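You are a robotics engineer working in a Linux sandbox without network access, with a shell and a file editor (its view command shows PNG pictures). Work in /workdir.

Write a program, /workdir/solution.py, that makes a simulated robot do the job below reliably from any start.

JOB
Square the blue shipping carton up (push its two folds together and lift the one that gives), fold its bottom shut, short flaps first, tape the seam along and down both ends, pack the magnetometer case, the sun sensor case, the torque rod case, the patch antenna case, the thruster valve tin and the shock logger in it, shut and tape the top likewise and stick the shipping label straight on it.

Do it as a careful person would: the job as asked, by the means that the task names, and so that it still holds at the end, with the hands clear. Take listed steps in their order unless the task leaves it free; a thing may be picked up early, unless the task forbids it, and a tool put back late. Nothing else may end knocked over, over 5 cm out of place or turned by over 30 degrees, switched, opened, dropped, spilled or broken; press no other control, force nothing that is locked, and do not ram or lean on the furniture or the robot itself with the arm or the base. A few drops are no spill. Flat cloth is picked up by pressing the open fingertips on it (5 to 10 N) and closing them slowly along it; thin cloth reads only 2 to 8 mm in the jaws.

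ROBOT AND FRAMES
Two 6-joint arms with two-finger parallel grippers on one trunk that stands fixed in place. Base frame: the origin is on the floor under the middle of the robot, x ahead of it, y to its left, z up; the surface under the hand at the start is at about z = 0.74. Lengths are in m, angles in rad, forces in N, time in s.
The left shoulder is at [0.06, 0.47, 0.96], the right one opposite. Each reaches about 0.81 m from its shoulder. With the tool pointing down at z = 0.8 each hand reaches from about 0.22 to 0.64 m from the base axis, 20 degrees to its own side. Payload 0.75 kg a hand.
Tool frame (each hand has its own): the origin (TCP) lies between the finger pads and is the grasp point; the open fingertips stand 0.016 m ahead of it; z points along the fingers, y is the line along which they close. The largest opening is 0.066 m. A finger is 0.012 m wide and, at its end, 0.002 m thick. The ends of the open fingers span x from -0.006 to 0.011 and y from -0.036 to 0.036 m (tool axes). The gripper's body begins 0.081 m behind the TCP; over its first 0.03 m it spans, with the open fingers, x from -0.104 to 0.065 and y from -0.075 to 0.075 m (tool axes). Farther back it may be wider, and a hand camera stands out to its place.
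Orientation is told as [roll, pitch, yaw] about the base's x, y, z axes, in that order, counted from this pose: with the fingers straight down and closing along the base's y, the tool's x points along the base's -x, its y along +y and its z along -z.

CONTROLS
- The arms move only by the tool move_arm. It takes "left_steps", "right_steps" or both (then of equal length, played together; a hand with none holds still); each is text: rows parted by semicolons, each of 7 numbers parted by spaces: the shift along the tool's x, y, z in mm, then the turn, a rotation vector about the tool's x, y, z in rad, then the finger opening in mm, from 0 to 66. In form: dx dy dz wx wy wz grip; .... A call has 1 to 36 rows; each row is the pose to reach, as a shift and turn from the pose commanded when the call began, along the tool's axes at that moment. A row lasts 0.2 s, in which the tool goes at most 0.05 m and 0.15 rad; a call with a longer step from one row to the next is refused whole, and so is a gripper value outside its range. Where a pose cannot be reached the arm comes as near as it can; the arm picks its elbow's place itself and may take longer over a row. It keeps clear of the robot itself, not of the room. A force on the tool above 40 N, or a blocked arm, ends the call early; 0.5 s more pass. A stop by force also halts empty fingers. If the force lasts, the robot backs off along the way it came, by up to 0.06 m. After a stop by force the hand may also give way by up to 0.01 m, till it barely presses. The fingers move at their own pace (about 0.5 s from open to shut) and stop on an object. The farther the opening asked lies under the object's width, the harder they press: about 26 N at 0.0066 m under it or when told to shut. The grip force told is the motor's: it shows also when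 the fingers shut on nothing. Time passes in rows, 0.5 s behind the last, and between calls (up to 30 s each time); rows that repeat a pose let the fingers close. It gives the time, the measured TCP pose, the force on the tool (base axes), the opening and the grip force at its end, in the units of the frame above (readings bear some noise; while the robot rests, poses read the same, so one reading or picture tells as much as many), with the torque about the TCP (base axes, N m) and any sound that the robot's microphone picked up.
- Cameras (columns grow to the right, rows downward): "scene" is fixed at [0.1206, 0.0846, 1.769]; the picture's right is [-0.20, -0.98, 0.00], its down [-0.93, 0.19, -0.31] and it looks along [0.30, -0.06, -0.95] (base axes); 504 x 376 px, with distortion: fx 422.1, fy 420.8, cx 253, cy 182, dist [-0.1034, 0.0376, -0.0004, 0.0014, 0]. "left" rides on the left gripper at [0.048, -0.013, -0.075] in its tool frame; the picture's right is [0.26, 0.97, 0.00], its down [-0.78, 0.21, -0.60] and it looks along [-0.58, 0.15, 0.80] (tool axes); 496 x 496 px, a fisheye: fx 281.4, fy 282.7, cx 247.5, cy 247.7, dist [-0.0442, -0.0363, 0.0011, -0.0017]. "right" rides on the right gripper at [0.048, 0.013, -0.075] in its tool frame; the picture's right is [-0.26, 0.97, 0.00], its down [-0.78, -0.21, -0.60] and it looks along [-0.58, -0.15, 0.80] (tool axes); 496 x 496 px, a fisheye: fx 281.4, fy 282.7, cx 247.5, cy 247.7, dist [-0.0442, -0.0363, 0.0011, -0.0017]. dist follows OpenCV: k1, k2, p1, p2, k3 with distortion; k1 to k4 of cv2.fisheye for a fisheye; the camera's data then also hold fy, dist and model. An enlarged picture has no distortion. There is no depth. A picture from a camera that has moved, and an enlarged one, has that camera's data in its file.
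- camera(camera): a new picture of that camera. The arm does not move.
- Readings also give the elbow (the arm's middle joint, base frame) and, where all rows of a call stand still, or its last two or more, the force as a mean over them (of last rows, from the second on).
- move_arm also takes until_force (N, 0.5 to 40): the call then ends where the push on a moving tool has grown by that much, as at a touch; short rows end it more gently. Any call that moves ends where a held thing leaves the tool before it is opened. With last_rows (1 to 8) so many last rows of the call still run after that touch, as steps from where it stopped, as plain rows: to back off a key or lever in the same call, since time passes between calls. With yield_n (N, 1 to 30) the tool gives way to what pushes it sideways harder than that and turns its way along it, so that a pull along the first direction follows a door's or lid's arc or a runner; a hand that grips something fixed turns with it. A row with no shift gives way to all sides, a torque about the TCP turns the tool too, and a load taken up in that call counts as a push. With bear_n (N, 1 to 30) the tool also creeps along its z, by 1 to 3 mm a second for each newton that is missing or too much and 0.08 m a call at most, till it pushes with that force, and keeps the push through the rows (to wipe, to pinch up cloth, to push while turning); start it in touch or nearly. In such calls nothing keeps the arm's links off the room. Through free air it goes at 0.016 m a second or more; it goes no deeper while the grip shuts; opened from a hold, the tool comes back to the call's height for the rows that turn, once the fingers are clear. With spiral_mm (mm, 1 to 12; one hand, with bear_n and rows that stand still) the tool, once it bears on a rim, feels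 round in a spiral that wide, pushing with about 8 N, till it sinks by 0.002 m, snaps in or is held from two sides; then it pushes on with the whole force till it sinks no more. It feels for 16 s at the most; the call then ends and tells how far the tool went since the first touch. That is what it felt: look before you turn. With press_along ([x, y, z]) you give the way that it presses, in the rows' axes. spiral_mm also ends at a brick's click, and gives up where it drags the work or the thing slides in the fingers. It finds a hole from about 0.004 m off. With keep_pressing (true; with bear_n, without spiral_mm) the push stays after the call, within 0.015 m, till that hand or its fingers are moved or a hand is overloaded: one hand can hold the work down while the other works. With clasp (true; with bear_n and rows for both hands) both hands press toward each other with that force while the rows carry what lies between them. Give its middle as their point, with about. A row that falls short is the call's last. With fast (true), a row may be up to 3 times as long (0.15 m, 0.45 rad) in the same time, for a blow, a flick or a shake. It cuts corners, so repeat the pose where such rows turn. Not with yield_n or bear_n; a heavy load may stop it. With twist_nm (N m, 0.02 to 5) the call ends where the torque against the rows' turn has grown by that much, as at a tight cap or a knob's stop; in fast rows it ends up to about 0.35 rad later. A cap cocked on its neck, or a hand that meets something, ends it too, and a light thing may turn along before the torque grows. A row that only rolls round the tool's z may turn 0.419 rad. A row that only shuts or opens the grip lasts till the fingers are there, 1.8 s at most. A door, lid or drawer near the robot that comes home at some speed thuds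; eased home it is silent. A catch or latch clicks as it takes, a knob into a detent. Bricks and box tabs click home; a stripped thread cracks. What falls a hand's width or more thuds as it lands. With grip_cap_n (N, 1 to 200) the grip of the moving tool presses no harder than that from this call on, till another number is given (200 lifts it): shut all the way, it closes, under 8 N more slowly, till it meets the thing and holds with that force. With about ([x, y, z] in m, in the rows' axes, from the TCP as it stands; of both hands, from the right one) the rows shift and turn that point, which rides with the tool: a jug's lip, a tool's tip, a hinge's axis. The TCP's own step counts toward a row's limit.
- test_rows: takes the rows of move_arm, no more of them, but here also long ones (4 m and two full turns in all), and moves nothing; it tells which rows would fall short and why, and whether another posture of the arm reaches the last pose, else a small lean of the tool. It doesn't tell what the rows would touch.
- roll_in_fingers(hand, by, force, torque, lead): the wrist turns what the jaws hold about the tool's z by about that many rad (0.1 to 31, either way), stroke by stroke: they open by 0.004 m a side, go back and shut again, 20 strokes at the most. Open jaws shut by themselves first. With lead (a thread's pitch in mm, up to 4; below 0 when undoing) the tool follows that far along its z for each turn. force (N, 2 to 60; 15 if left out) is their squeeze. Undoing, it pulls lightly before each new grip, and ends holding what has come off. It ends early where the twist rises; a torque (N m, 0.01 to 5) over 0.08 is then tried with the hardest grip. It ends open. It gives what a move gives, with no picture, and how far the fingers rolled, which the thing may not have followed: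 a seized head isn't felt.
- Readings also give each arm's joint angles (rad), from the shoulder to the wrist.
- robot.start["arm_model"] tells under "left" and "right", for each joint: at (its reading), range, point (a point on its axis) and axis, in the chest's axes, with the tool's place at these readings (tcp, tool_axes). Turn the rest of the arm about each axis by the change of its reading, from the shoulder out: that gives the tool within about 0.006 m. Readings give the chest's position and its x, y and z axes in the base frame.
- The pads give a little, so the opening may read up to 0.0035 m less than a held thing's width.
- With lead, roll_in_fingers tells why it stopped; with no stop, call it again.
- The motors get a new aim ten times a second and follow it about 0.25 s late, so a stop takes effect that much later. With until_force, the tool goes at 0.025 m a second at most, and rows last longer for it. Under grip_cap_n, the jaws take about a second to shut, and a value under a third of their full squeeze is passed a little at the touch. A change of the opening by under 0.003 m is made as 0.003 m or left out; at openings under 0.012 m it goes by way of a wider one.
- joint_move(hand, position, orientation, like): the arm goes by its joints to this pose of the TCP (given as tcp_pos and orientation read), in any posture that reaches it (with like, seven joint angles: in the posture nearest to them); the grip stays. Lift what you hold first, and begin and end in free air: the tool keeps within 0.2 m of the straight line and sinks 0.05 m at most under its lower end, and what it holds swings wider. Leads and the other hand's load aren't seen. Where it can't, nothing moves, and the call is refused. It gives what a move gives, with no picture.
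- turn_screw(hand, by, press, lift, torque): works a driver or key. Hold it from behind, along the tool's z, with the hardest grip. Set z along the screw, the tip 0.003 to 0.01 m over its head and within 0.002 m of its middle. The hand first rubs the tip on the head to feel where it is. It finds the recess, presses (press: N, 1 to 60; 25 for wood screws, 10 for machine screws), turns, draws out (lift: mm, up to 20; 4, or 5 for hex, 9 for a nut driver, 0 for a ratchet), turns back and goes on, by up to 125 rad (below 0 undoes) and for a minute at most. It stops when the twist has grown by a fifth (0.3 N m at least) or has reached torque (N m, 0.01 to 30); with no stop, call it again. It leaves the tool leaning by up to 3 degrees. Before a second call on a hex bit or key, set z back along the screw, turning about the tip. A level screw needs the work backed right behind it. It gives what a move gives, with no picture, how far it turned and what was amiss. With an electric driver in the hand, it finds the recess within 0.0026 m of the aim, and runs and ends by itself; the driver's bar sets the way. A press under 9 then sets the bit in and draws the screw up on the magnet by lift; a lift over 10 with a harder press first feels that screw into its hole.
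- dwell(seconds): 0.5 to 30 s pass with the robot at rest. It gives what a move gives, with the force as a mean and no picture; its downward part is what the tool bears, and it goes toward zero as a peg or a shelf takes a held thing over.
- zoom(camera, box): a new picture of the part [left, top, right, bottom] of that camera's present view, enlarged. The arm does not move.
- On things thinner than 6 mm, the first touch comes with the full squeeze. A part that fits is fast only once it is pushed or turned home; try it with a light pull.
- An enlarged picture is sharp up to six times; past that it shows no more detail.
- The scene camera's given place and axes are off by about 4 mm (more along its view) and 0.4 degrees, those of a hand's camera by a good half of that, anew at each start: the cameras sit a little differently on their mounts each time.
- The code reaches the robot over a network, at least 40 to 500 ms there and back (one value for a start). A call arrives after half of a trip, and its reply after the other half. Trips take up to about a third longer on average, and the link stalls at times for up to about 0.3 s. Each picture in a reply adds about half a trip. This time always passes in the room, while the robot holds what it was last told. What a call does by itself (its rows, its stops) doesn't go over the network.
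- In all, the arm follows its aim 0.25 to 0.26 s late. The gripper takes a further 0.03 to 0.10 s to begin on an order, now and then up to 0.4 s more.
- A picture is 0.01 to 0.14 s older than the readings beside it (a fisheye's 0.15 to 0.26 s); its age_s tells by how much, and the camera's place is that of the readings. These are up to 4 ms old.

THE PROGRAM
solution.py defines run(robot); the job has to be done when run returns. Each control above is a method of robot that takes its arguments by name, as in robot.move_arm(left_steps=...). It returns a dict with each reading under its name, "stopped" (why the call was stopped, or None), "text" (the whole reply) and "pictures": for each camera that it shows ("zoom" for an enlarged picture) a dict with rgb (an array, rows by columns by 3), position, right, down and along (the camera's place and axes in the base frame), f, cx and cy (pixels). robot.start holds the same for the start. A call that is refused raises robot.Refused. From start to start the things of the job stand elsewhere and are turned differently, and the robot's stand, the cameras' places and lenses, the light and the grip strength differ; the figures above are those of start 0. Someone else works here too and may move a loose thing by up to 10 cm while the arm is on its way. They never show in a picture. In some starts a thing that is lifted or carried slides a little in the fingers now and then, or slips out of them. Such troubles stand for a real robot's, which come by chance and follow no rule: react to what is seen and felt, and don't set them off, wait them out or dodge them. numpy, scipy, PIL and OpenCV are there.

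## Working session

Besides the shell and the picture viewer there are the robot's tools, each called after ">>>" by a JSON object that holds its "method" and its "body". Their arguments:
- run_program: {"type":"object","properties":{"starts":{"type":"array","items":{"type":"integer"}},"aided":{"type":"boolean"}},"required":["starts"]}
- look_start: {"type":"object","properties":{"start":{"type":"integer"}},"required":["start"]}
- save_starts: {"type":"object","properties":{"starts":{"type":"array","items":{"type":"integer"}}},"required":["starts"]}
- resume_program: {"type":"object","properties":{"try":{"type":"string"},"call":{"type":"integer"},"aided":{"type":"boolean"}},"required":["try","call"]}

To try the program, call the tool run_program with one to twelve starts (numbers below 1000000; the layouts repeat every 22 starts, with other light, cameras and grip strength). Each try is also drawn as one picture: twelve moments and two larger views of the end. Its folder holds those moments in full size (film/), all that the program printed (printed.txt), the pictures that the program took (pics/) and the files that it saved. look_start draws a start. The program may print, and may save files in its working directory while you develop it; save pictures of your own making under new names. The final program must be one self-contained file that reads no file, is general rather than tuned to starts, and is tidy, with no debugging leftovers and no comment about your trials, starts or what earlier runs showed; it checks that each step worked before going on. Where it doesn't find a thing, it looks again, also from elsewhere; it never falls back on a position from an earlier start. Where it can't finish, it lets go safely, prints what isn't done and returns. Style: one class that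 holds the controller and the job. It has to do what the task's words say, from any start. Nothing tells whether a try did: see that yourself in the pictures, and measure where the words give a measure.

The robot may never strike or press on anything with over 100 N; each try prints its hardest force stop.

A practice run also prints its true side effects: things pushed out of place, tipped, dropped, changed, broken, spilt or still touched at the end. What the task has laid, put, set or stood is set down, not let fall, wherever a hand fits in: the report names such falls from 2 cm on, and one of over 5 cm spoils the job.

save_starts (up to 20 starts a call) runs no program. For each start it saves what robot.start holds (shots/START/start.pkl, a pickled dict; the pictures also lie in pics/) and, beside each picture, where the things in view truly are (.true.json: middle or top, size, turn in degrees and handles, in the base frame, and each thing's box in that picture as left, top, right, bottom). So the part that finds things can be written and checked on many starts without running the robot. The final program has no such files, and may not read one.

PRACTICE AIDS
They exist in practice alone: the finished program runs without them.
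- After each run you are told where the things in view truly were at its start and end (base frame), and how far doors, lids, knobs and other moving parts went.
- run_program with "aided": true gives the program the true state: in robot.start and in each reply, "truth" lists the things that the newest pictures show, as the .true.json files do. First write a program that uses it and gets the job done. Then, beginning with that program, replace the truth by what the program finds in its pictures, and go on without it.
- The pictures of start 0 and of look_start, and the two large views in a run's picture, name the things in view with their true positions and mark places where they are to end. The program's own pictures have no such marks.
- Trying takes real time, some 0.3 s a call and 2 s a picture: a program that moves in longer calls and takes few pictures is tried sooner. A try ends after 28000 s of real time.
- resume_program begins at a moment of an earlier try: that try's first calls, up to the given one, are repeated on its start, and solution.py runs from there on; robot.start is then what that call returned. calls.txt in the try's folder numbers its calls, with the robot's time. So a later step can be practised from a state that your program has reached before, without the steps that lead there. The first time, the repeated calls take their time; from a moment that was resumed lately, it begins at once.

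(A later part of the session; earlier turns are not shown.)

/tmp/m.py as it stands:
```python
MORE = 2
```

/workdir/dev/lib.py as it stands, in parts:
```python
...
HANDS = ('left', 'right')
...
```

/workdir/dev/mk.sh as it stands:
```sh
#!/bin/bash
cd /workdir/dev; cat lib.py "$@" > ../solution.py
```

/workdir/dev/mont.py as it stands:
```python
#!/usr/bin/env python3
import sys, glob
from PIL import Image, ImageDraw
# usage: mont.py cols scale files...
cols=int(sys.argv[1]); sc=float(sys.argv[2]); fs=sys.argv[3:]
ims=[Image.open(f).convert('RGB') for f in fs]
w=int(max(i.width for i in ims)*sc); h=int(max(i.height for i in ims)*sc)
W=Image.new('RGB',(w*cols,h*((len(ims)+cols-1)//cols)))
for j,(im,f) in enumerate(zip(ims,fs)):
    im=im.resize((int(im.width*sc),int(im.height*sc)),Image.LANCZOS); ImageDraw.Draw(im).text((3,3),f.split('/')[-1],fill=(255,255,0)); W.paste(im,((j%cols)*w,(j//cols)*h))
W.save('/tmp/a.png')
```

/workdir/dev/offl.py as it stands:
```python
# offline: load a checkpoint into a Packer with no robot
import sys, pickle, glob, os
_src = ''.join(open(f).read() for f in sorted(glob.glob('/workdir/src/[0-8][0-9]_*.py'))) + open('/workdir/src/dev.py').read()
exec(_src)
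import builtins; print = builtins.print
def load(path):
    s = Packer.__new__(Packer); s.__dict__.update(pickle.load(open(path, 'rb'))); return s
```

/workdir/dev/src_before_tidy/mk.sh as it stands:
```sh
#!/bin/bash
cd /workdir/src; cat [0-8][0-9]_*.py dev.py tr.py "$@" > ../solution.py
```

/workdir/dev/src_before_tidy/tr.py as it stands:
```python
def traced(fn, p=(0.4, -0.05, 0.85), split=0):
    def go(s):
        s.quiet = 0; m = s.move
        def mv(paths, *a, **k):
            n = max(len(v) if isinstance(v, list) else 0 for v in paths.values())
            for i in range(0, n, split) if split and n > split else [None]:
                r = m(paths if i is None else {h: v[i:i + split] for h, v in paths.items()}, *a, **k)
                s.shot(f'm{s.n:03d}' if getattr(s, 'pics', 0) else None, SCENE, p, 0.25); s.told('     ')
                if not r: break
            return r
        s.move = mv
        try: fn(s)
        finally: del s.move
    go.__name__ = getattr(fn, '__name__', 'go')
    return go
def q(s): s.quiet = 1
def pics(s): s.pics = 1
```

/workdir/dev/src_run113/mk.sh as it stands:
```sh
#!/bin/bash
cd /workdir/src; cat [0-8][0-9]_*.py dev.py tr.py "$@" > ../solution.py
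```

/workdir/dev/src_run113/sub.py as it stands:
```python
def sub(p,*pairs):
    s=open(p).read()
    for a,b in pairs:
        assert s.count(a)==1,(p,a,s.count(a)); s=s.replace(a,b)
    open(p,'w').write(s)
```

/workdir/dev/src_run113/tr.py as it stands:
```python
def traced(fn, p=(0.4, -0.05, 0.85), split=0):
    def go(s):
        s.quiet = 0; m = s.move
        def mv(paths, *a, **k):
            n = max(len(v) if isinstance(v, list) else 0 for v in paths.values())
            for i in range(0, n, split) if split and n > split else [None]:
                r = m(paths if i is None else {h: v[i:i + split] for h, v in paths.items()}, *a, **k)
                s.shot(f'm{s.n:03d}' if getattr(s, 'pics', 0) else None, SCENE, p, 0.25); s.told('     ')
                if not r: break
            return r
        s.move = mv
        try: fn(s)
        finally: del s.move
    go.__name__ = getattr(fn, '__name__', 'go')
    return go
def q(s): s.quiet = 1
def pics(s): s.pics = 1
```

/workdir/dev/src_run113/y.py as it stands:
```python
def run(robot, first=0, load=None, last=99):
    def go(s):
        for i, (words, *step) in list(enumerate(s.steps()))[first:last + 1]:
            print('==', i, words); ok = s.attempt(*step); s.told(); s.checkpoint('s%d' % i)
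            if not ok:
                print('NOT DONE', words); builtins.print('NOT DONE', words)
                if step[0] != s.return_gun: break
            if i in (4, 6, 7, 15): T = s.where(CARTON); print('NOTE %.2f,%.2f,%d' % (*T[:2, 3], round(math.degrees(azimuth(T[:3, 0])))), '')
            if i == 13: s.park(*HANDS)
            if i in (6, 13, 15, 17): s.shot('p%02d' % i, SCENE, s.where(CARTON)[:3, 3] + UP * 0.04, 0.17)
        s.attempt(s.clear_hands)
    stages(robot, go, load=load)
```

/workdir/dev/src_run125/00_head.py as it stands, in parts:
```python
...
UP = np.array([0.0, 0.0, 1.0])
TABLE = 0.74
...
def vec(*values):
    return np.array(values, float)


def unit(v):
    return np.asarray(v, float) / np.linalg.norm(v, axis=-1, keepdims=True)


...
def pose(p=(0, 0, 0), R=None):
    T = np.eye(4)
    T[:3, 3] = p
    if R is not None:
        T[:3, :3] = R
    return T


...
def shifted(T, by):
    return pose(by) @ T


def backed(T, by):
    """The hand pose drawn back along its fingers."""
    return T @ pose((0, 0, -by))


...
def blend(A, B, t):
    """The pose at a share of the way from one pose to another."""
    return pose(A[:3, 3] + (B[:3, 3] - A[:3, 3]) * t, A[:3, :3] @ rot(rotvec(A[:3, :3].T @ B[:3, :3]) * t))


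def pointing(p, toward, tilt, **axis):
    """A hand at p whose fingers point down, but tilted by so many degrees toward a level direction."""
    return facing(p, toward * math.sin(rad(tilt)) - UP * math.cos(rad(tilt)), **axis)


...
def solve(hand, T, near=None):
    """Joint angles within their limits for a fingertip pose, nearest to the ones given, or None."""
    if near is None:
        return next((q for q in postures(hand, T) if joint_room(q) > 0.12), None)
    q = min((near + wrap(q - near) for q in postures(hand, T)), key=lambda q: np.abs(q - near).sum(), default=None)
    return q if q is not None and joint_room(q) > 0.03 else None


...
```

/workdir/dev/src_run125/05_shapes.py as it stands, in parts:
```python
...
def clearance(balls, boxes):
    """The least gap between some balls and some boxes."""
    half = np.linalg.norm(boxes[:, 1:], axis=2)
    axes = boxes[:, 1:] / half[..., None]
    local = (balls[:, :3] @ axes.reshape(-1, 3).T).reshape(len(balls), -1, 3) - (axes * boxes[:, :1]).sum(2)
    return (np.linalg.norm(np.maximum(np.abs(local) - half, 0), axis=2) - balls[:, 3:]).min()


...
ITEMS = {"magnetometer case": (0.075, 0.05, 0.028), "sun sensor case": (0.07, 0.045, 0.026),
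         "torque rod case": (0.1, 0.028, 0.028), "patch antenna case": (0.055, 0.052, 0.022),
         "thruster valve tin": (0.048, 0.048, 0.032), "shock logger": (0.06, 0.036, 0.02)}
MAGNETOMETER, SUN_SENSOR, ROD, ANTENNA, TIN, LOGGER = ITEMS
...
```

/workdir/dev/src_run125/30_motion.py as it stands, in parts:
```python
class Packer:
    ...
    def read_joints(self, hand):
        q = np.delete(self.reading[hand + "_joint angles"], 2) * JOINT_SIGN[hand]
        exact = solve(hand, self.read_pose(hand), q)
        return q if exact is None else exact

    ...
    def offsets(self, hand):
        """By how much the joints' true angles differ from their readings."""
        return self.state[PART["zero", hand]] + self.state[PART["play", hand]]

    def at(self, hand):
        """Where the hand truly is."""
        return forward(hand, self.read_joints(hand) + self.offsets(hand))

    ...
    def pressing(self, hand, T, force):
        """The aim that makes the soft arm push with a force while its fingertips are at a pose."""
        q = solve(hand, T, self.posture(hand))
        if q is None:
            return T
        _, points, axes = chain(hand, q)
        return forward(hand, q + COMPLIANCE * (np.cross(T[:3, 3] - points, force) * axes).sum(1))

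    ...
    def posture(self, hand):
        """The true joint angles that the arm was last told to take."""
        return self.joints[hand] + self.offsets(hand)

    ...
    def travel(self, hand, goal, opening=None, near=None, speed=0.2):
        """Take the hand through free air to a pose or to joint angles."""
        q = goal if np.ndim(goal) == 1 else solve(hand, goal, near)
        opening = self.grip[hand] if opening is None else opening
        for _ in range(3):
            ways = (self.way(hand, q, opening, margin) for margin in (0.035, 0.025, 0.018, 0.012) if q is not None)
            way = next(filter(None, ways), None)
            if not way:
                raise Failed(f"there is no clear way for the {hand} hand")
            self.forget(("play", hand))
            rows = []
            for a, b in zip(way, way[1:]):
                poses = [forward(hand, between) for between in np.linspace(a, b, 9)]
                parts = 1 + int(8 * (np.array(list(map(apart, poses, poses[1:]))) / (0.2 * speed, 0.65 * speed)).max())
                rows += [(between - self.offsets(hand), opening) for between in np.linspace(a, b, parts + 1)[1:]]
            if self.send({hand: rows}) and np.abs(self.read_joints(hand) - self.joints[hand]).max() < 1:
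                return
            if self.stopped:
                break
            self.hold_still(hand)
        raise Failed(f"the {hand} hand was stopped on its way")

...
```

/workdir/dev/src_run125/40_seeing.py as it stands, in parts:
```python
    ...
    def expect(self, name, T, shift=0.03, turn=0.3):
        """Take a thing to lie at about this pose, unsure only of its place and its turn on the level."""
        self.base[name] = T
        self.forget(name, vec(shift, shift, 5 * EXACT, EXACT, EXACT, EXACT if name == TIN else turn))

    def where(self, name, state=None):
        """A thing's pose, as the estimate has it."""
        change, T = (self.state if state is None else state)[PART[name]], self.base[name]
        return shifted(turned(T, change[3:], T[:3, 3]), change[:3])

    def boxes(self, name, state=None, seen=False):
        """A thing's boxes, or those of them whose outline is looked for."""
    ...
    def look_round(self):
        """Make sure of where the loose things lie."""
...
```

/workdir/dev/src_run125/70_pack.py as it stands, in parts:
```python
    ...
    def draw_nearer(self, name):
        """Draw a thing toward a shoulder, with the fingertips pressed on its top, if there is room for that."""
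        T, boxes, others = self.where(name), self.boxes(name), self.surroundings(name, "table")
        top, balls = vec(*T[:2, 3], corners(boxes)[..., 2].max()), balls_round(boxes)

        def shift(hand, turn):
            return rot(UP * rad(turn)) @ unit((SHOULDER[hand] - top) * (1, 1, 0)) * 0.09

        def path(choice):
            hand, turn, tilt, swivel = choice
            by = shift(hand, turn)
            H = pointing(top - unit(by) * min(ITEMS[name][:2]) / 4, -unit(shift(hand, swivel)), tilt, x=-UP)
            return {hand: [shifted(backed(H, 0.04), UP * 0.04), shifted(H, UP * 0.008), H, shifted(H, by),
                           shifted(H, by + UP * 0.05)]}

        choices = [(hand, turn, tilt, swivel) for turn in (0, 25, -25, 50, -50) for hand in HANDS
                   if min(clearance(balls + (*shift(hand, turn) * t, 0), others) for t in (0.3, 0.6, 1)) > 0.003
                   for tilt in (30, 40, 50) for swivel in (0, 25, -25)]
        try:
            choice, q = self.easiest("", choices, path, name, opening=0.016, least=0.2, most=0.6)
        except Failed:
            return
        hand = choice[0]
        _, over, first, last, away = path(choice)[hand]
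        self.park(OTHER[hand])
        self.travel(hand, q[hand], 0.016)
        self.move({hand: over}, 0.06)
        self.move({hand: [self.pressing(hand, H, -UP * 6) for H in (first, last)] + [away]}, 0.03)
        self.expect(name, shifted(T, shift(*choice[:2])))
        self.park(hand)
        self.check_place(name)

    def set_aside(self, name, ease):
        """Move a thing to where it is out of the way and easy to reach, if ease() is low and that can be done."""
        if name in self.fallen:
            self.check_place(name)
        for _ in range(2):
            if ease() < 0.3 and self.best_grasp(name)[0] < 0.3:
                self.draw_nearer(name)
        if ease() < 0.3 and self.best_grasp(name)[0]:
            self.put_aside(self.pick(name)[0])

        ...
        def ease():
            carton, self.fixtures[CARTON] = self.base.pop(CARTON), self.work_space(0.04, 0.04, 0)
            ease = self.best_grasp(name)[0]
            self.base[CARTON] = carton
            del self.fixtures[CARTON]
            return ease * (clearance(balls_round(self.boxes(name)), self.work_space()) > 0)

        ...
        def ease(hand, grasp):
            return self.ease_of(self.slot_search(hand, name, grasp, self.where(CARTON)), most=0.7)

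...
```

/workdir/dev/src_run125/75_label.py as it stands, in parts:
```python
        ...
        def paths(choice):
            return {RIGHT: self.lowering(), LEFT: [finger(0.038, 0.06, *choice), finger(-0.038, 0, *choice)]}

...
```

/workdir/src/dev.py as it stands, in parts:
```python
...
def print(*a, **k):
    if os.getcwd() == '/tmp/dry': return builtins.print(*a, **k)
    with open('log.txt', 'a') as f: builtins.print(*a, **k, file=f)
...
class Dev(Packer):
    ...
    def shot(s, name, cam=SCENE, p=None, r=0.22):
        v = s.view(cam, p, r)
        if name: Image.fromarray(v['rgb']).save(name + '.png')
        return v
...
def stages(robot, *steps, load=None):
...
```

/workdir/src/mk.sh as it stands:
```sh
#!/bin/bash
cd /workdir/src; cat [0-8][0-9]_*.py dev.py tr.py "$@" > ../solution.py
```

View /workdir/runs/125_start120/film.png

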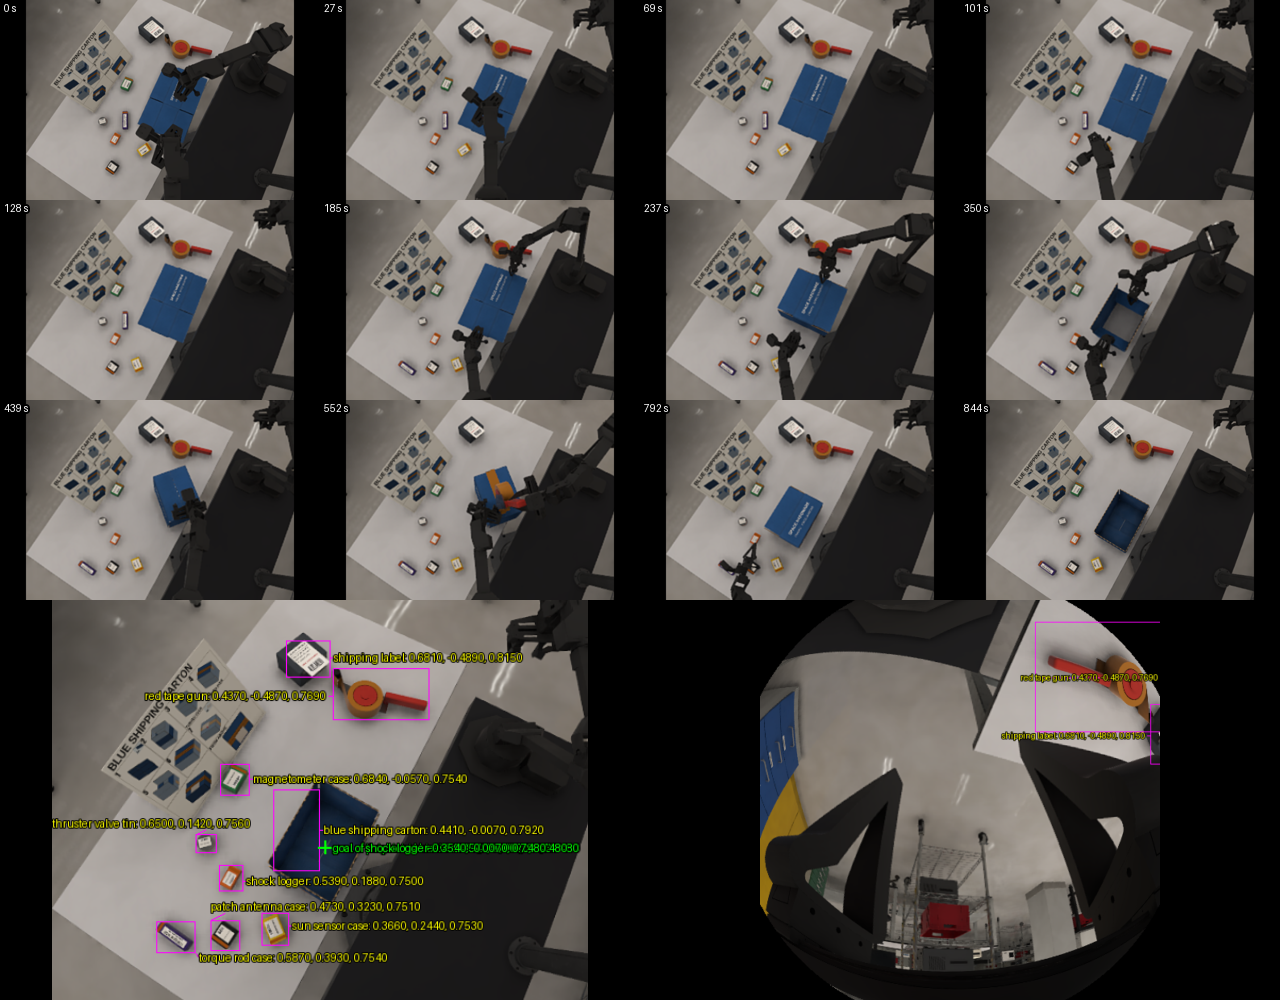

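```bash
cd /workdir/src; cat > /tmp/e.py <<'EOF'
from sub import sub
sub('70_pack.py',
('''        """Draw a thing toward a shoulder, with the fingertips pressed on its top, if there is room for that."""
''','''        """Draw a thing toward a shoulder, with the fingertips pressed on its top, if there is room for that.

        They press just beyond its middle or, if that is too far, as near to its edge as won't tip it.
        """
'''),
('''            hand, turn, tilt, swivel = choice
            by = shift(hand, turn)
            H = pointing(top - unit(by) * min(ITEMS[name][:2]) / 4, -unit(shift(hand, swivel)), tilt, x=-UP)
            return {hand: [shifted(backed(H, 0.04), UP * 0.04), shifted(H, UP * 0.008), H, shifted(H, by),
                           shifted(H, by + UP * 0.05)]}

        choices = [(hand, turn, tilt, swivel) for turn in (0, 25, -25, 50, -50) for hand in HANDS
                   if min(clearance(balls + (*shift(hand, turn) * t, 0), others) for t in (0.3, 0.6, 1)) > 0.003
                   for tilt in (30, 40, 50) for swivel in (0, 25, -25)]
        try:
            choice, q = self.easiest("", choices, path, name, opening=0.016, least=0.2, most=0.6)
        except Failed:
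            return
''','''            hand, turn, tilt, swivel, far = choice
            by = shift(hand, turn)
            to_edge = 1 / np.abs(np.linalg.solve(boxes[0, 1:].T, unit(by))).max()
            spot = top + unit(by) * (to_edge - 0.55 * (top[2] - TABLE) if far else -0.005)
            first, last = [pointing(p, -unit(shift(hand, swivel)), tilt, x=-UP) @ pose((-0.011, 0, 0))
                           for p, tilt in ((spot, tilt), (spot + by, min(tilt, 35)))]
            return {hand: [shifted(backed(first, 0.04), UP * 0.04), shifted(first, UP * 0.008), first, last,
                           shifted(last, UP * 0.05)]}

        ways = [(hand, turn, tilt, swivel) for turn in (0, 25, -25, 50, -50) for hand in HANDS
                if min(clearance(balls + (*shift(hand, turn) * t, 0), others) for t in (0.3, 0.6, 1)) > 0.003
                for tilt in (30, 40, 50, 56) for swivel in (0, 25, -25)]
        choices = ((*way, far) for far in (False, True) for way in ways if not far or self.ease < 0.3)
        try:
            choice, q = self.easiest("", choices, path, name, opening=0.016, least=0.17, most=0.6)
        except Failed:
            return
'''),
('''self.pressing(hand, H, -UP * 6) for H in (first, last)]''','''self.pressing(hand, H, -UP * 8) for H in (first, last)]'''),
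)
EOF
PYTHONPATH=. python3 /tmp/e.py; sed -n 50,150p 05_shapes.py; cat > /tmp/t1.py <<'EOF'
exec(open('/workdir/dev/offl.py').read())
class Stop(Exception): pass
for ck in ('s2','s7'):
  s=load(f'/workdir/runs/125_start120/{ck}.pkl')
  def park(*a): raise Stop
  s.park=park
  _e=s.easiest
  def easiest(*a,**k):
      r=_e(*a,**k); s.last=r[0]; return r
  s.easiest=easiest
  name='magnetometer case'; T=s.where(name)
  for d in (-0.06,-0.04,-0.02,0,0.01,0.02):
    s.expect(name, shifted(T, vec(0.83,0.56,0)*d)); s.last=None
    try: s.draw_nearer(name)
    except Stop: pass
    print(ck,d,s.last,round(s.ease,2))
EOF
python3 /tmp/t1.py
```

```text
def clearance(balls, boxes):
    """The least gap between some balls and some boxes."""
    half = np.linalg.norm(boxes[:, 1:], axis=2)
    axes = boxes[:, 1:] / half[..., None]
    local = (balls[:, :3] @ axes.reshape(-1, 3).T).reshape(len(balls), -1, 3) - (axes * boxes[:, :1]).sum(2)
    return (np.linalg.norm(np.maximum(np.abs(local) - half, 0), axis=2) - balls[:, 3:]).min()


FINGER = beads(*[((0, 0.001, -0.006), (side * 0.013, 0.009, -0.045), 0.007) for side in (-1, 1)],
               *[((side * 0.017, 0.013, -0.064), (side * 0.01, 0.012, -0.085), 0.012) for side in (-1, 1)])
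RAIL = corners(box((0, 0, -0.107), (0.035, 0.148, 0.021)))[0]
PALM = np.vstack([np.c_[RAIL, [0.001] * 8],
                  beads(*[((x, -0.063, -0.107), (x, 0.063, -0.107), 0.012) for x in (-0.007, 0.007)],
                        ((0, 0, -0.135), (0, 0, -0.2), 0.037), ((-0.04, 0, -0.145), (-0.084, 0, -0.13), 0.029),
                        ((0.055, -0.016, -0.102), (0.055, 0.016, -0.102), 0.014))])


def finger_balls(opening):
    finger = FINGER + (0, opening / 2, 0, 0)
    return np.vstack([finger, finger * (1, -1, 1, 1)])


def arm_balls(hand, q, opening, *held):
    """The fingers, the rest of the gripper, what it holds, and the arm."""
    T, (shoulder, _, elbow, wrist, _, _), _ = chain(hand, q)
    near = np.vstack([finger_balls(opening), PALM, *held])
    links = np.vstack([np.linspace(shoulder, elbow, 7), np.linspace(elbow, wrist, 9)])
    return np.vstack([np.c_[apply(T, near[:, :3]), near[:, 3]], np.c_[links, [0.06] * 8 + [0.04] * 8]])


# The carton's frame lies in its middle, x along its length and z toward the flaps that are worked on. Its sides are
# counted from the long one at -y, anticlockwise. Flaps are at 0 when straight and at 90 degrees when shut.
CARD, LENGTH, WIDTH, FLAP = 0.0035, 0.24, 0.17, 0.0855
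HINGE, NOTCH = (0.0505, 0.047), (0.0024, 0.004)  # of long and short flaps: their creases' height, the cut at each end
SQUARE, TOP, FLOOR = rad(90), HINGE[0] + CARD / 2, CARD / 2 - HINGE[1]
UPPER_FLAPS = slice(1, None, 3)
ASTRIDE, CLASP = 0.036, 0.06  # the openings with which the fingers span a fold and hold the carton

# Places (x, y, yaw) to choose from for the carton: across between the hands, and aslant for the tape gun's stroke.
ACROSS = [(x, y, yaw) for x, yaw in ((0, 90), (0.03, 90), (0, 105), (0, 75), (0.07, 90))
          for y in (0, -0.04, 0.04, -0.08, -0.12, -0.16)]
ASLANT = [(x, y, yaw)
          for x, yaw in ((0, 145), (0, 135), (0.03, 135), (0.03, 145), (-0.025, 145), (0.03, 125), (0.06, 130))
          for y in (-0.1, -0.13, -0.07, -0.16, -0.19)]


def carton_boxes(shear, upper, lower):
    """Each side's wall, upper and lower flap, for the angle between the walls and the angles of the flaps."""
    side = WIDTH * heading(shear)
    nooks = np.array([vec(x * LENGTH, 0, 0) + y * side for x, y in ((-1, -1), (1, -1), (1, 1), (-1, 1))]) / 2
    boxes = []
    for i, (a, b) in enumerate(zip(nooks, np.roll(nooks, -1, 0))):
        along = unit(b - a)
        out = vec(along[1], -along[0], 0)
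        middle = (a + b + out * CARD) / 2
        boxes.append([middle, (b - a) / 2 + along * 0.001, UP * HINGE[i % 2], out * CARD / 2])
        for z, angle in ((UP, upper[i]), (-UP, lower)):
            flap = (z * math.cos(angle) - out * math.sin(angle)) * FLAP / 2
            boxes.append([middle + z * HINGE[i % 2] + flap, (b - a) / 2 - along * NOTCH[i % 2], flap,
                          (out * math.cos(angle) + z * math.sin(angle)) * CARD / 2])
    return np.array(boxes)


CARTON, GUN, TAPE, LABEL, BOARD = "carton", "tape gun", "tape", "shipping label", "instruction board"
ITEMS = {"magnetometer case": (0.075, 0.05, 0.028), "sun sensor case": (0.07, 0.045, 0.026),
         "torque rod case": (0.1, 0.028, 0.028), "patch antenna case": (0.055, 0.052, 0.022),
         "thruster valve tin": (0.048, 0.048, 0.032), "shock logger": (0.06, 0.036, 0.02)}
MAGNETOMETER, SUN_SENSOR, ROD, ANTENNA, TIN, LOGGER = ITEMS
SLOTS = {MAGNETOMETER: (-0.074, -0.036), SUN_SENSOR: (0.007, -0.036), ANTENNA: (0.079, -0.036),
         ROD: (-0.062, 0.028), TIN: (0.02, 0.033), LOGGER: (0.081, 0.03)}  # their places on the carton's floor
PITCHES = (0, -12, 12, -24, 24, -36, -45)  # the hand's leans, in degrees, with which they may be taken
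LABEL_SIZE = (0.114, 0.076, 0.0004)
DROOP = 14  # the degrees by which the label, held by one end, hangs below the line of the fingers

# The two drawings of the finished carton at the foot of the instruction board, by which that board is found.
BOARD_FIGURES = np.vstack([box((0, -0.1, 0.045), (0.0004, 0.095, 0.069)),
                           [[(0, 0.101, 0.0495), (0, 0.0313, 0.0117), (0, 0, 0.0145), (0, 0.0163, -0.012)]]])

# The tape gun's frame has x from its handle to its roller, and z up while it lies right side up.
ROLL, ROLLER, NOSE = vec(0.037, 0.01, 0), vec(0.141, -0.049, 0), vec(0.145, -0.05, -0.029)
HANDLE_END = vec(-0.085, -0.0175, 0)
GUN_PITCH, DANGLING = 50, 114  # the degrees by which it dips when held for taping, and when hung by its handle's end
STEEP = 70  # the steepest that it is tipped onto its nose
GUN_GRASP = facing((-0.046, -0.0175, -0.01), -UP, x=(1, 0, 0))
GUN_HOLD = turned(GUN_GRASP, (0, -rad(GUN_PITCH), 0), backed(GUN_GRASP, TIP)[:3, 3])

# Each thing's boxes, those of them whose outline is looked for, and the height of its middle over the table.
SHAPES = {name: box((0, 0, 0), size) for name, size in ITEMS.items()}
SHAPES[TIN] = drum((0, 0, 0), ITEMS[TIN][0] / 2, ITEMS[TIN][2])
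SHAPES[LABEL] = box((0, 0, 0), LABEL_SIZE)
SHAPES[BOARD] = placed(pitched(29), box((0.05, 0, 0.15), (0.1, 0.42, 0.305)))
SHAPES[GUN] = np.vstack([box((-0.0866, -0.017, 0.001), (0.13, 0.0185, 0.03)), drum(ROLL, 0.053, 0.0535),
                         drum(ROLLER, 0.0115, 0.0565, 8),
                         placed(upright((0.092, 0.016, 0), rad(-61)), box((0, 0, 0), (0.078, 0.001, 0.053))),
                         placed(upright((0.13, -0.029, 0), rad(-29)), box((0, 0, 0), (0.045, 0.001, 0.053)))])
OUTLINES = {**SHAPES, **{name: box((0, 0, 0), np.subtract(size, 0.0016)) for name, size in ITEMS.items()},
            TIN: drum((0, 0, ITEMS[TIN][2] / 2 - 0.0005), ITEMS[TIN][0] / 2, 0.001),
            BOARD: placed(pitched(29), BOARD_FIGURES)}
HEIGHTS = {GUN: 0.029, LABEL: 0.075, BOARD: 0.002, **{name: size[2] / 2 for name, size in ITEMS.items()}}

# The label's feeder, in the label's frame; the robot's own stand; the corners of the part of the table to search.
s2 -0.06 ('right', 0, 40, 0, False) 0.6
s2 -0.04 ('right', 0, 50, 0, False) 0.57
s2 -0.02 ('right', 0, 50, 0, True) 0.55
s2 0 ('right', 0, 56, 0, True) 0.31
s2 0.01 ('right', 25, 50, 0, True) 0.28
s2 0.02 ('right', 25, 56, 0, True) 0.23
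s7 -0.06 ('right', 0, 40, 0, False) 0.58
s7 -0.04 ('right', 0, 50, 0, False) 0.56
s7 -0.02 ('right', 0, 50, 0, True) 0.54
s7 0 ('right', 0, 56, 0, True) 0.32
s7 0.01 ('right', 25, 56, 0, True) 0.3
s7 0.02 ('right', 25, 56, 0, True) 0.22
```

```bash
cd /workdir/src; cat > /tmp/e.py <<'EOF'
from sub import sub
sub('70_pack.py',
('''        ways = [(hand, turn, tilt, swivel) for turn in (0, 25, -25, 50, -50) for hand in HANDS
                if min(clearance(balls + (*shift(hand, turn) * t, 0), others) for t in (0.3, 0.6, 1)) > 0.003
                for tilt in (30, 40, 50, 56) for swivel in (0, 25, -25)]
        choices = ((*way, far) for far in (False, True) for way in ways if not far or self.ease < 0.3)
''','''        ways = [(hand, turn) for turn in (0, 25, -25, 50, -50) for hand in HANDS
                if min(clearance(balls + (*shift(hand, turn) * t, 0), others) for t in (0.3, 0.6, 1)) > 0.003]
        choices = itertools.product((False, True), ways, (30, 40, 50, 56), (0, 25, -25))
'''),
('hand, turn, tilt, swivel, far = choice','far, (hand, turn), tilt, swivel = choice'),
('least=0.17, most=0.6','least=0.17, most=0.45'),
('        hand = choice[0]\n        _, over','        hand, turn = choice[1]\n        _, over'),
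('shifted(T, shift(*choice[:2]))','shifted(T, shift(hand, turn))'),
('''        for _ in range(2):
            if ease() < 0.3 and self.best_grasp''','''        for _ in range(3):
            if ease() < 0.3 and self.best_grasp'''),
)
EOF
PYTHONPATH=. python3 /tmp/e.py; python3 /tmp/t1.py | head -6; grep checkpoint ../runs/125_start120/log.txt | head -3; echo "MORE = 1" > /tmp/m.py; ./mk.sh y.py yr.py /tmp/m.py
```

```text
s2 -0.06 (False, ('right', 0), 40, 0) 0.45
s2 -0.04 (False, ('right', 0), 50, 0) 0.45
s2 -0.02 (True, ('right', 0), 50, 0) 0.45
s2 0 (True, ('right', 25), 50, 0) 0.44
s2 0.01 (True, ('right', 25), 50, 0) 0.28
s2 0.02 (True, ('right', 25), 56, 0) 0.23
checkpoint s0 call 18
checkpoint s1 call 44
checkpoint s2 call 91
```

>>> {"method": "resume_program", "body": {"try": "125_start120", "call": 44}}

```text
start 120: the program ran to its end; ended at 220 s after 64 calls; force stops 0; side effects: none; picture: runs/126_start120/film.png
truly, at the start (base frame, m): blue shipping carton middle [0.355, -0.074, 0.742], turned -84.0 degrees; magnetometer case middle [0.652, -0.114, 0.754], turned -83.0 degrees; blue shipping carton inside top [0.311, -0.079, 0.828], turned -84.0 degrees; sun sensor case middle [0.372, 0.159, 0.753], turned -116.0 degrees; torque rod case middle [0.545, 0.074, 0.754], turned -58.0 degrees; patch antenna case middle [0.473, 0.323, 0.751], turned 87.0 degrees; thruster valve tin middle [0.65, 0.142, 0.756], turned 45.0 degrees; shock logger middle [0.539, 0.188, 0.75], turned -88.0 degrees; shipping label middle [0.681, -0.489, 0.815], turned -106.0 degrees; blue shipping carton back wall middle [0.374, -0.243, 0.752], turned to 178.0 degrees (shut 90.0, open 0.0); blue shipping carton back bottom flap middle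 [0.28, -0.253, 0.752], turned to 0.0 degrees (shut 90.0, open 0.0); blue shipping carton front bottom flap middle [0.262, -0.084, 0.742], turned to 0.0 degrees (shut 90.0, open 0.0); blue shipping carton left wall middle [0.352, -0.039, 0.749], turned to 2.0 degrees (shut 90.0, open 0.0); blue shipping carton left bottom flap middle [0.262, -0.049, 0.749], turned to 0.0 degrees (shut 90.0, open 0.0); blue shipping carton back top flap middle [0.467, -0.233, 0.752], turned to 0.0 degrees (shut 90.0, open 0.0); blue shipping carton front top flap middle [0.449, -0.064, 0.742], turned to 0.0 degrees (shut 90.0, open 0.0)
truly, at the end (base frame, m): blue shipping carton middle [0.355, -0.074, 0.742], turned -84.0 degrees; magnetometer case middle [0.686, -0.057, 0.754], turned -85.0 degrees; blue shipping carton inside top [0.311, -0.079, 0.828], turned -84.0 degrees; sun sensor case middle [0.368, 0.242, 0.753], turned 144.0 degrees; torque rod case middle [0.584, 0.392, 0.754], turned -4.0 degrees; patch antenna case middle [0.473, 0.323, 0.751], turned 87.0 degrees; thruster valve tin middle [0.65, 0.142, 0.756], turned 45.0 degrees; shock logger middle [0.539, 0.188, 0.75], turned -88.0 degrees; shipping label middle [0.681, -0.489, 0.815], turned -106.0 degrees
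truly, parts that move: blue shipping carton back wall turns from 90 (shut) to 0 (open) degrees: 178 at the start, 178 to 178 on the way, 178 at the end; blue shipping carton back bottom flap turns from 90 (shut) to 0 (open) degrees: 0 at the start, 0 to 0 on the way, 0 at the end; blue shipping carton front bottom flap turns from 90 (shut) to 0 (open) degrees: 0 at the start, 0 to 0 on the way, 0 at the end; blue shipping carton left wall turns from 90 (shut) to 0 (open) degrees: 2 at the start, 2 to 2 on the way, 2 at the end; blue shipping carton left bottom flap turns from 90 (shut) to 0 (open) degrees: 0 at the start, 0 to 0 on the way, 0 at the end; blue shipping carton back top flap turns from 90 (shut) to 0 (open) degrees: 0 at the start, 0 to 0 on the way, 0 at the end; blue shipping carton front top flap turns from 90 (shut) to 0 (open) degrees: 0 at the start, 0 to 0 on the way, 0 at the end; blue shipping carton left top flap turns from 90 (shut) to 0 (open) degrees: 0 at the start, 0 to 0 on the way, 0 at the end
```

```bash
cd /workdir; grep -v "why\|fit [stp]" runs/126_start120/log.txt | cut -c1-170 | head -32; for s in 122 123 125 130; do echo "---- $s"; grep -v "why" runs/125_start$s/log.txt | grep -B7 -A1 "Mishap" | cut -c1-150 | sed 's/| r \[ 0.1[45].*//' ; done
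```

```text
from /workdir/runs/125_start120/s1.pkl
== go
== 2 make room
  [45] fit magnetometer scene 0.64 [ 0.65  -0.111  0.754] 97.3  
[48] t=80 mv | l [0.148 0.611 1.042] e[-2 -1 -1] F[0 0 0] g66.0 | r [ 0.662 -0.102  0.785] e[0 2 2] F[-9 -5  2] g16.3
[50] t=91 mv | l [0.148 0.611 1.042] e[-2 -2 -1] F[ 0 -1  0] g66.0 | r [ 0.586 -0.15   0.823] e[ 0  1 -1] F[ 0 -1 -4] g16.3
  [52] fit magnetometer scene 0.00 [ 0.574 -0.158  0.754] 96.8  
  [54] fit magnetometer scene 0.85 [ 0.682 -0.054  0.754] 93.2  
[56] t=108 mv | l [0.148 0.611 1.043] e[-2 -2 -1] F[0 0 0] g66.0 | r [ 0.673 -0.074  0.787] e[1 1 2] F[-9 -5  1] g16.3
[58] t=118 mv | l [0.148 0.61  1.043] e[-2 -2 -1] F[ 0  1 -1] g66.0 | r [ 0.629 -0.153  0.824] e[ 2 -2  0] F[ 0  0 -4] g16.3
  [60] fit magnetometer scene 0.00 [ 0.635 -0.131  0.754] 93.2  
  [62] fit magnetometer scene 0.86 [ 0.683 -0.054  0.754] 94.0  
[64] t=135 mv | l [0.148 0.61  1.043] e[-2 -2 -1] F[0 1 0] g66.0 | r [ 0.675 -0.073  0.788] e[1 1 3] F[-9 -5  2] g16.3
[66] t=144 mv | l [0.148 0.61  1.042] e[-2 -2 -1] F[0 0 0] g66.0 | r [ 0.63  -0.151  0.823] e[ 1 -1 -1] F[ 0  0 -4] g16.3
  [68] fit magnetometer scene 0.00 [ 0.636 -0.131  0.754] 94.0  
  [70] fit magnetometer scene 0.78 [ 0.685 -0.054  0.754] 95.9  
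  easiest take the sun sensor case ['T', 0.045, 0] {'l': (0.98, [-0.8, 0.4, 1.7, 0.0, 1.0, -1.9])}
[74] t=161 mv | l [0.373 0.164 0.756] e[1 2 0] F[2 0 1] g63.1 | r [ 0.148 -0.611  1.042] e[-2  0 -1] F[ 2 -2  0] g16.3
[75] t=162 mv | l [0.371 0.16  0.744] e[1 0 0] F[-4  4  2] g63.1 | r [ 0.148 -0.611  1.042] e[-2  0 -1] F[ 2 -1  1] g16.3
[77] t=165 mv | l [0.373 0.163 0.803] e[ 1  1 -1] F[-1  1 -4] g44.0/24 | r [ 0.148 -0.611  1.042] e[-3  0 -1] F[ 1 -1  0] g16.3
  easiest set down the sun sensor case [[0.36, 0.25, 0.753], 4.533] {'l': (1.0, [-0.6, 0.3, 2.0, 0.0, 0.8, -0.0])}
[79] t=171 mv | l [0.36  0.251 0.762] e[ 0  1 -1] F[2 0 2] g44.0/24 | r [ 0.148 -0.61   1.042] e[-3  1 -1] F[ 1 -2  1] g16.3
[80] t=172 mv | l [0.36  0.251 0.756] e[0 1 0] F[ 0 -2  2] g44.0/24 | r [ 0.148 -0.61   1.042] e[-3  1 -1] F[ 0 -1  0] g16.3
[81] t=173 mv | l [0.36  0.251 0.748] e[ 0  1 -1] F[0 0 1] g44.0/24 | r [ 0.148 -0.61   1.042] e[-3  1 -1] F[ 1 -1  0] g16.3
[82] t=174 mv | l [0.36  0.25  0.744] e[0 0 1] F[0 0 4] g44.0/24 | r [ 0.148 -0.61   1.042] e[-3  1 -1] F[ 1 -1 -1] g16.3
[84] t=177 mv | l [0.359 0.252 0.762] e[-1  2 -1] F[-1  1 -3] g57.1 | r [ 0.148 -0.61   1.042] e[-3  1 -1] F[ 1 -1  0] g16.3
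  LIKE 86 carton left 0.00
[87] t=180 mv | l [0.361 0.251 0.813] e[1 1 0] F[-1  1 -2] g57.1 | r [ 0.148 -0.61   1.042] e[-3  1 -1] F[ 2 -1  0] g16.3
  easiest take the torque rod case ['T', 0.028, -12] {'l': (0.67, [-0.8, 0.8, 1.1, 0.2, 1.0, 0.2])}
[93] t=196 mv | l [0.547 0.074 0.765] e[ 2 -2  3] F[-9  6  1] g46.1 | r [ 0.148 -0.609  1.042] e[-3  2 -1] F[1 0 0] g16.3
[94] t=198 mv | l [0.548 0.075 0.754] e[ 2 -2  5] F[-9  7  6] g46.2 | r [ 0.148 -0.609  1.042] e[-3  2 -1] F[ 0 -1  0] g16.3
[96] t=202 mv | l [0.538 0.078 0.806] e[-2  1 -4] F[ 8 -7 -4] g28.9/22 | r [ 0.148 -0.609  1.042] e[-3  2 -1] F[ 1 -1  0] g16.3
---- 122
[333] t=861 mv | l [0.516 0.264 0.804] e[1 1 0] F[ 0  0 -4] g44.2/21 
  [334] fit carton scene 0.66 [0.357 0.04  0.792] 88.4 [91.  2.  4.  0.  0.] 
  [335] fit carton scene 0.66 [0.362 0.04  0.792] 91.0 [88.  1.  3. -0.  0.] 
  [334] fit carton scene 0.67 [0.363 0.04  0.792] 91.0 [88.  4.  4. -0.  1.] 
  [336] fit carton scene 0.95 [0.362 0.04  0.792] 91.0 [88.  7.  4. -1.  1.] 
  easiest pack the sun sensor case [-1, 0, 0] {'l': (0.81, [-1.0, 0.6, 1.1, 0.3, 1.4, 0.5])}
[338] t=874 mv | l [0.41  0.042 0.818] e[ 9 -5 20] F[-3  6 13] g44.2/21 
Mishap: something is in the way of the sun sensor case.
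[339] t=877 mv | l [0.405 0.041 0.888] e[ 0 -1 -1] F[ 0  0 -4] g44.2/21 
--
  [393] fit patch left 0.90 [0.407 0.406 0.751] 52.9  [ 1.3 -0.   0.2 -3.1 -0.2  1.9]
[394] t=979 mv | l [0.407 0.405 0.757] e[0 0 0] F[ 1 -1  2] g65.9 
[395] t=981 mv | l [0.405 0.407 0.744] e[-2  1  0] F[-1  0  3] g65.9 
[397] t=985 mv | l [0.409 0.405 0.806] e[ 2 -1  1] F[ 0  0 -5] g54.1/21 
  [398] fit carton scene 0.97 [0.381 0.048 0.792] 84.4 [89.  5.  4.  0.  0.] 
  easiest pack the patch antenna case [-1, 24, 0] {'l': (0.82, [-1.0, 0.7, 0.9, 0.5, 1.7, 0.6])}
[400] t=993 mv | l [0.434 0.12  0.828] e[ 8 -6 18] F[-5  6 12] g54.1/21 
Mishap: something is in the way of the patch antenna case.
[401] t=995 mv | l [0.43  0.114 0.899] e[ 0 -2  0] F[ 0  1 -4] g54.1/21 
--
[437] t=1059 mv | l [0.542 0.416 0.759] e[ 1 -1  1] F[2 0 2] g65.9 
[438] t=1061 mv | l [0.541 0.414 0.746] e[ 1 -1  1] F[ 1 -1  2] g65.9 
[440] t=1064 mv | l [0.542 0.421 0.806] e[1 0 0] F[ 0  0 -4] g45.9/21 
  [441] fit carton scene 0.74 [0.376 0.051 0.792] 82.2 [90. -1.  3. -0.  0.] 
  easiest pack the thruster valve tin [1, -12, 15] {'l': (0.77, [-0.9, 0.6, 0.9, -0.2, 1.8, -2.3])}
      <442 thud>
[442] t=1068 STOP stopped in row 9 (left hand): the held thing left the tool; the commanded pose is now the measured o | l [0.526 0.286 0.896] e[189 2
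Mishap: the thruster valve tin slipped out of the left hand.
[446] t=1073 mv | l [0.527 0.288 0.969] e[0 0 1] F[ 0  0 -4] g40.0 
---- 123
checkpoint s9 call 394
== 10 pack the torque rod case
  [395] fit torque scene 0.69 [ 0.575 -0.499  0.754] -67.4  
  easiest take the torque rod case ['T', 0.028, 24] {'r': (0.98, [0.2, 0.6, 1.5, -0.5, 1.0, -1.5])}
  [399] fit torque right 0.99 [ 0.572 -0.497  0.754] -67.7  [-0.2  0.2  0.  -0.4 -0.4 -1.9]
[400] t=1023 mv | l [0.149 0.609 1.041] e[-1 -2 -2] F[1 3 0] g57.1 | r [ 0.57  -0.492  0.759] e[0 1 1] F[-6 -1  2] g45.9
[401] t=1025 mv | l [0.149 0.609 1.041] e[-1 -2 -2] F[1 3 0] g57.1 | r [ 0.573 -0.497  0.746] e[1 1 1] F[-6  0  2] g45.9
Mishap: the torque rod case isn't between the fingers.
[404] t=1030 mv | l [0.149 0.608 1.041] e[-2 -3 -2] F[0 2 0] g57.1 | r [ 0.573 -0.492  0.817] e[ 2  1 -1] F[ 0  0 -4] g15.0
---- 125
== 9 pack the sun sensor case
  [317] fit sun scene 1.03 [0.322 0.286 0.753] 156.7  
  easiest take the sun sensor case ['T', 0.045, 0] {'l': (1.0, [-0.6, 0.1, 2.2, 0.0, 0.8, -0.2])}
  [320] fit sun left 1.00 [0.319 0.286 0.753] 156.3  [ 0.3  0.2  0.7 -0.5 -1.8 -1.7]
[321] t=963 mv | l [0.32  0.285 0.763] e[ 1 -1  6] F[-3  2 29] g62.1 
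[322] t=965 STOP stopped in row 3 (left hand): the force on the tool passed its limit at 47 N (the readings are from  | l [0.323 0.283 0.763] e[ 5 -4 
[324] t=967 mv | l [0.324 0.283 0.764] e[1 0 0] F[ 0  1 -1] g62.1 
Mishap: the fingers don't get round the sun sensor case.
[325] t=971 mv | l [0.324 0.283 0.836] e[1 0 1] F[ 1  0 -4] g62.1 
---- 130
[368] t=931 mv | l [0.591 0.308 0.758] e[ 3 -1  1] F[-6  3  2] g45.8 
[369] t=932 mv | l [0.588 0.312 0.745] e[0 1 0] F[ 1 -1  1] g45.8 
[371] t=936 mv | l [0.583 0.306 0.801] e[-2 -1 -4] F[ 7 -3 -4] g27.3/34 
  [372] fit carton scene 0.93 [ 0.381 -0.002  0.792] 91.1 [88.  0.  0.  0.  2.] 
  easiest pack the torque rod case [1, 24, 15] {'l': (0.69, [-0.8, 0.6, 1.1, -0.7, 1.1, -2.3])}
      <373 thud>
[373] t=939 STOP stopped in row 8 (left hand): the held thing left the tool; the commanded pose is now the measured o | l [0.59  0.281 0.942] e[243 32
Mishap: the torque rod case slipped out of the left hand.
[377] t=944 mv | l [0.589 0.286 1.012] e[ 2  2 -1] F[-1  1 -3] g39.9 
```

```bash
cd /workdir/src; cat > /tmp/x.py <<'EOF'
def run(robot):
    def go(s):
        s.look_round()
        name = MAGNETOMETER
        s.draw_nearer(name)
        m = s.move
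        def mv(paths, *a, **k):
            (h, p), = paths.items()
            if isinstance(p, list):
                p = [p[0], blend(p[0], p[1], 0.15), blend(p[0], p[1], 0.4), *p[1:]]
            for H in p if isinstance(p, list) else [p]:
                r = m({h: H}, *a, **k); print('   aim', H[:3, 3], np.round(s.posture(h), 3), np.round(s.read_joints(h) + s.offsets(h), 3))
                s.shot(f'm{s.n:03d}', h, s.at(h)[:3, 3], 0.05)
            return r
        s.move = mv
        s.draw_nearer(name)
    stages(robot, go, load='s1')
EOF
./mk.sh /tmp/x.py
```

```text
(no output)
```

>>> {"method": "resume_program", "body": {"try": "125_start120", "call": 44}}

```text
start 120: the program ran to its end; ended at 133 s after 32 calls; force stops 0; side effects: none; picture: runs/127_start120/film.png
truly, at the start (base frame, m): blue shipping carton middle [0.355, -0.074, 0.742], turned -84.0 degrees; magnetometer case middle [0.652, -0.114, 0.754], turned -83.0 degrees; blue shipping carton inside top [0.311, -0.079, 0.828], turned -84.0 degrees; sun sensor case middle [0.372, 0.159, 0.753], turned -116.0 degrees; torque rod case middle [0.545, 0.074, 0.754], turned -58.0 degrees; patch antenna case middle [0.473, 0.323, 0.751], turned 87.0 degrees; thruster valve tin middle [0.65, 0.142, 0.756], turned 45.0 degrees; shock logger middle [0.539, 0.188, 0.75], turned -88.0 degrees; shipping label middle [0.681, -0.489, 0.815], turned -106.0 degrees; blue shipping carton back wall middle [0.374, -0.243, 0.752], turned to 178.0 degrees (shut 90.0, open 0.0); blue shipping carton back bottom flap middle [0.28, -0.253, 0.752], turned to 0.0 degrees (shut 90.0, open 0.0); blue shipping carton front bottom flap middle [0.262, -0.084, 0.742], turned to 0.0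 degrees (shut 90.0, open 0.0); blue shipping carton left wall middle [0.352, -0.039, 0.749], turned to 2.0 degrees (shut 90.0, open 0.0); blue shipping carton left bottom flap middle [0.262, -0.049, 0.749], turned to 0.0 degrees (shut 90.0, open 0.0); blue shipping carton back top flap middle [0.467, -0.233, 0.752], turned to 0.0 degrees (shut 90.0, open 0.0); blue shipping carton front top flap middle [0.449, -0.064, 0.742], turned to 0.0 degrees (shut 90.0, open 0.0)
truly, at the end (base frame, m): magnetometer case middle [0.685, -0.057, 0.754], turned -86.0 degrees; blue shipping carton inside top [0.311, -0.079, 0.828], turned -84.0 degrees; sun sensor case middle [0.372, 0.159, 0.753], turned -116.0 degrees; torque rod case middle [0.545, 0.074, 0.754], turned -58.0 degrees; patch antenna case middle [0.473, 0.323, 0.751], turned 87.0 degrees; thruster valve tin middle [0.65, 0.142, 0.756], turned 45.0 degrees; shock logger middle [0.539, 0.188, 0.75], turned -88.0 degrees; shipping label middle [0.681, -0.489, 0.815], turned -106.0 degrees
truly, parts that move: blue shipping carton back wall turns from 90 (shut) to 0 (open) degrees: 178 at the start, 178 to 178 on the way, 178 at the end; blue shipping carton back bottom flap turns from 90 (shut) to 0 (open) degrees: 0 at the start, 0 to 0 on the way, 0 at the end; blue shipping carton front bottom flap turns from 90 (shut) to 0 (open) degrees: 0 at the start, 0 to 0 on the way, 0 at the end; blue shipping carton left wall turns from 90 (shut) to 0 (open) degrees: 2 at the start, 2 to 2 on the way, 2 at the end; blue shipping carton left bottom flap turns from 90 (shut) to 0 (open) degrees: 0 at the start, 0 to 0 on the way, 0 at the end; blue shipping carton back top flap turns from 90 (shut) to 0 (open) degrees: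 0 at the start, 0 to 0 on the way, 0 at the end; blue shipping carton front top flap turns from 90 (shut) to 0 (open) degrees: 0 at the start, 0 to 0 on the way, 0 at the end; blue shipping carton left top flap turns from 90 (shut) to 0 (open) degrees: 0 at the start, 0 to 0 on the way, 0 at the end
```

```bash
cd /workdir; grep -v "why\|fit [stp]" runs/127_start120/log.txt | cut -c1-190 | sed 's/| l \[0.1[45][^|]*//' | tail -22; python3 dev/mont.py 3 0.6 runs/127_start120/m0*.png
```

```text
== go
  [45] fit magnetometer scene 0.64 [ 0.65  -0.111  0.754] 97.3  
[47] t=79 mv | r [ 0.663 -0.102  0.786] e[0 2 3] F[-9 -5  2] g16.3
[49] t=90 mv | r [ 0.585 -0.149  0.823] e[-1  2 -1] F[ 0 -1 -3] g16.3
  [51] fit magnetometer scene 0.00 [ 0.574 -0.158  0.754] 96.8  
  [53] fit magnetometer scene 0.89 [ 0.682 -0.054  0.754] 93.2  
[55] t=107 mv | r [ 0.673 -0.075  0.786] e[1 0 2] F[-9 -5  1] g16.3
   aim [ 0.673 -0.075  0.784] [ 0.568  1.073  0.937  0.064  0.26  -0.076] [ 0.568  1.072  0.933  0.056  0.263 -0.068]
[58] t=110 mv | r [ 0.672 -0.074  0.78 ] e[ 9  7 33] F[-5 -3 15] g16.3
   aim [ 0.663 -0.081  0.747] [ 0.568  1.119  0.948  0.067  0.259 -0.079] [ 0.569  1.08   0.939  0.075  0.247 -0.085]
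[61] t=113 mv | r [ 0.66  -0.09   0.767] e[ 4  2 20] F[0 0 0] g16.3
   aim [ 0.656 -0.092  0.748] [ 0.557  1.08   1.005  0.089  0.279 -0.108] [ 0.557  1.049  1.011  0.09   0.276 -0.111]
[64] t=117 mv | r [ 0.644 -0.11   0.752] e[0 1 3] F[ 6  5 -2] g16.3
   aim [ 0.645 -0.111  0.749] [ 0.539  1.022  1.088  0.113  0.319 -0.144] [ 0.54   1.015  1.093  0.118  0.317 -0.145]
[67] t=121 mv | r [ 0.617 -0.156  0.751] e[-1  0 -1] F[ 6  4 -3] g16.3
   aim [ 0.618 -0.156  0.751] [ 0.494  0.909  1.237  0.13   0.438 -0.198] [ 0.495  0.91   1.238  0.131  0.439 -0.202]
[70] t=125 mv | r [ 0.63  -0.152  0.825] e[ 2 -1  1] F[-1  0 -3] g16.3
   aim [ 0.628 -0.151  0.824] [ 0.494  0.794  1.213  0.108  0.529 -0.172] [ 0.491  0.796  1.205  0.109  0.532 -0.174]
  [74] fit magnetometer scene 0.00 [ 0.635 -0.131  0.754] 93.2  
  [76] fit magnetometer scene 0.84 [ 0.683 -0.054  0.754] 93.5  
 truth None 
[76] t=133 end | r [ 0.151 -0.612  1.043] e[0 0 0] F[ 2 -3  2] g16.3
```

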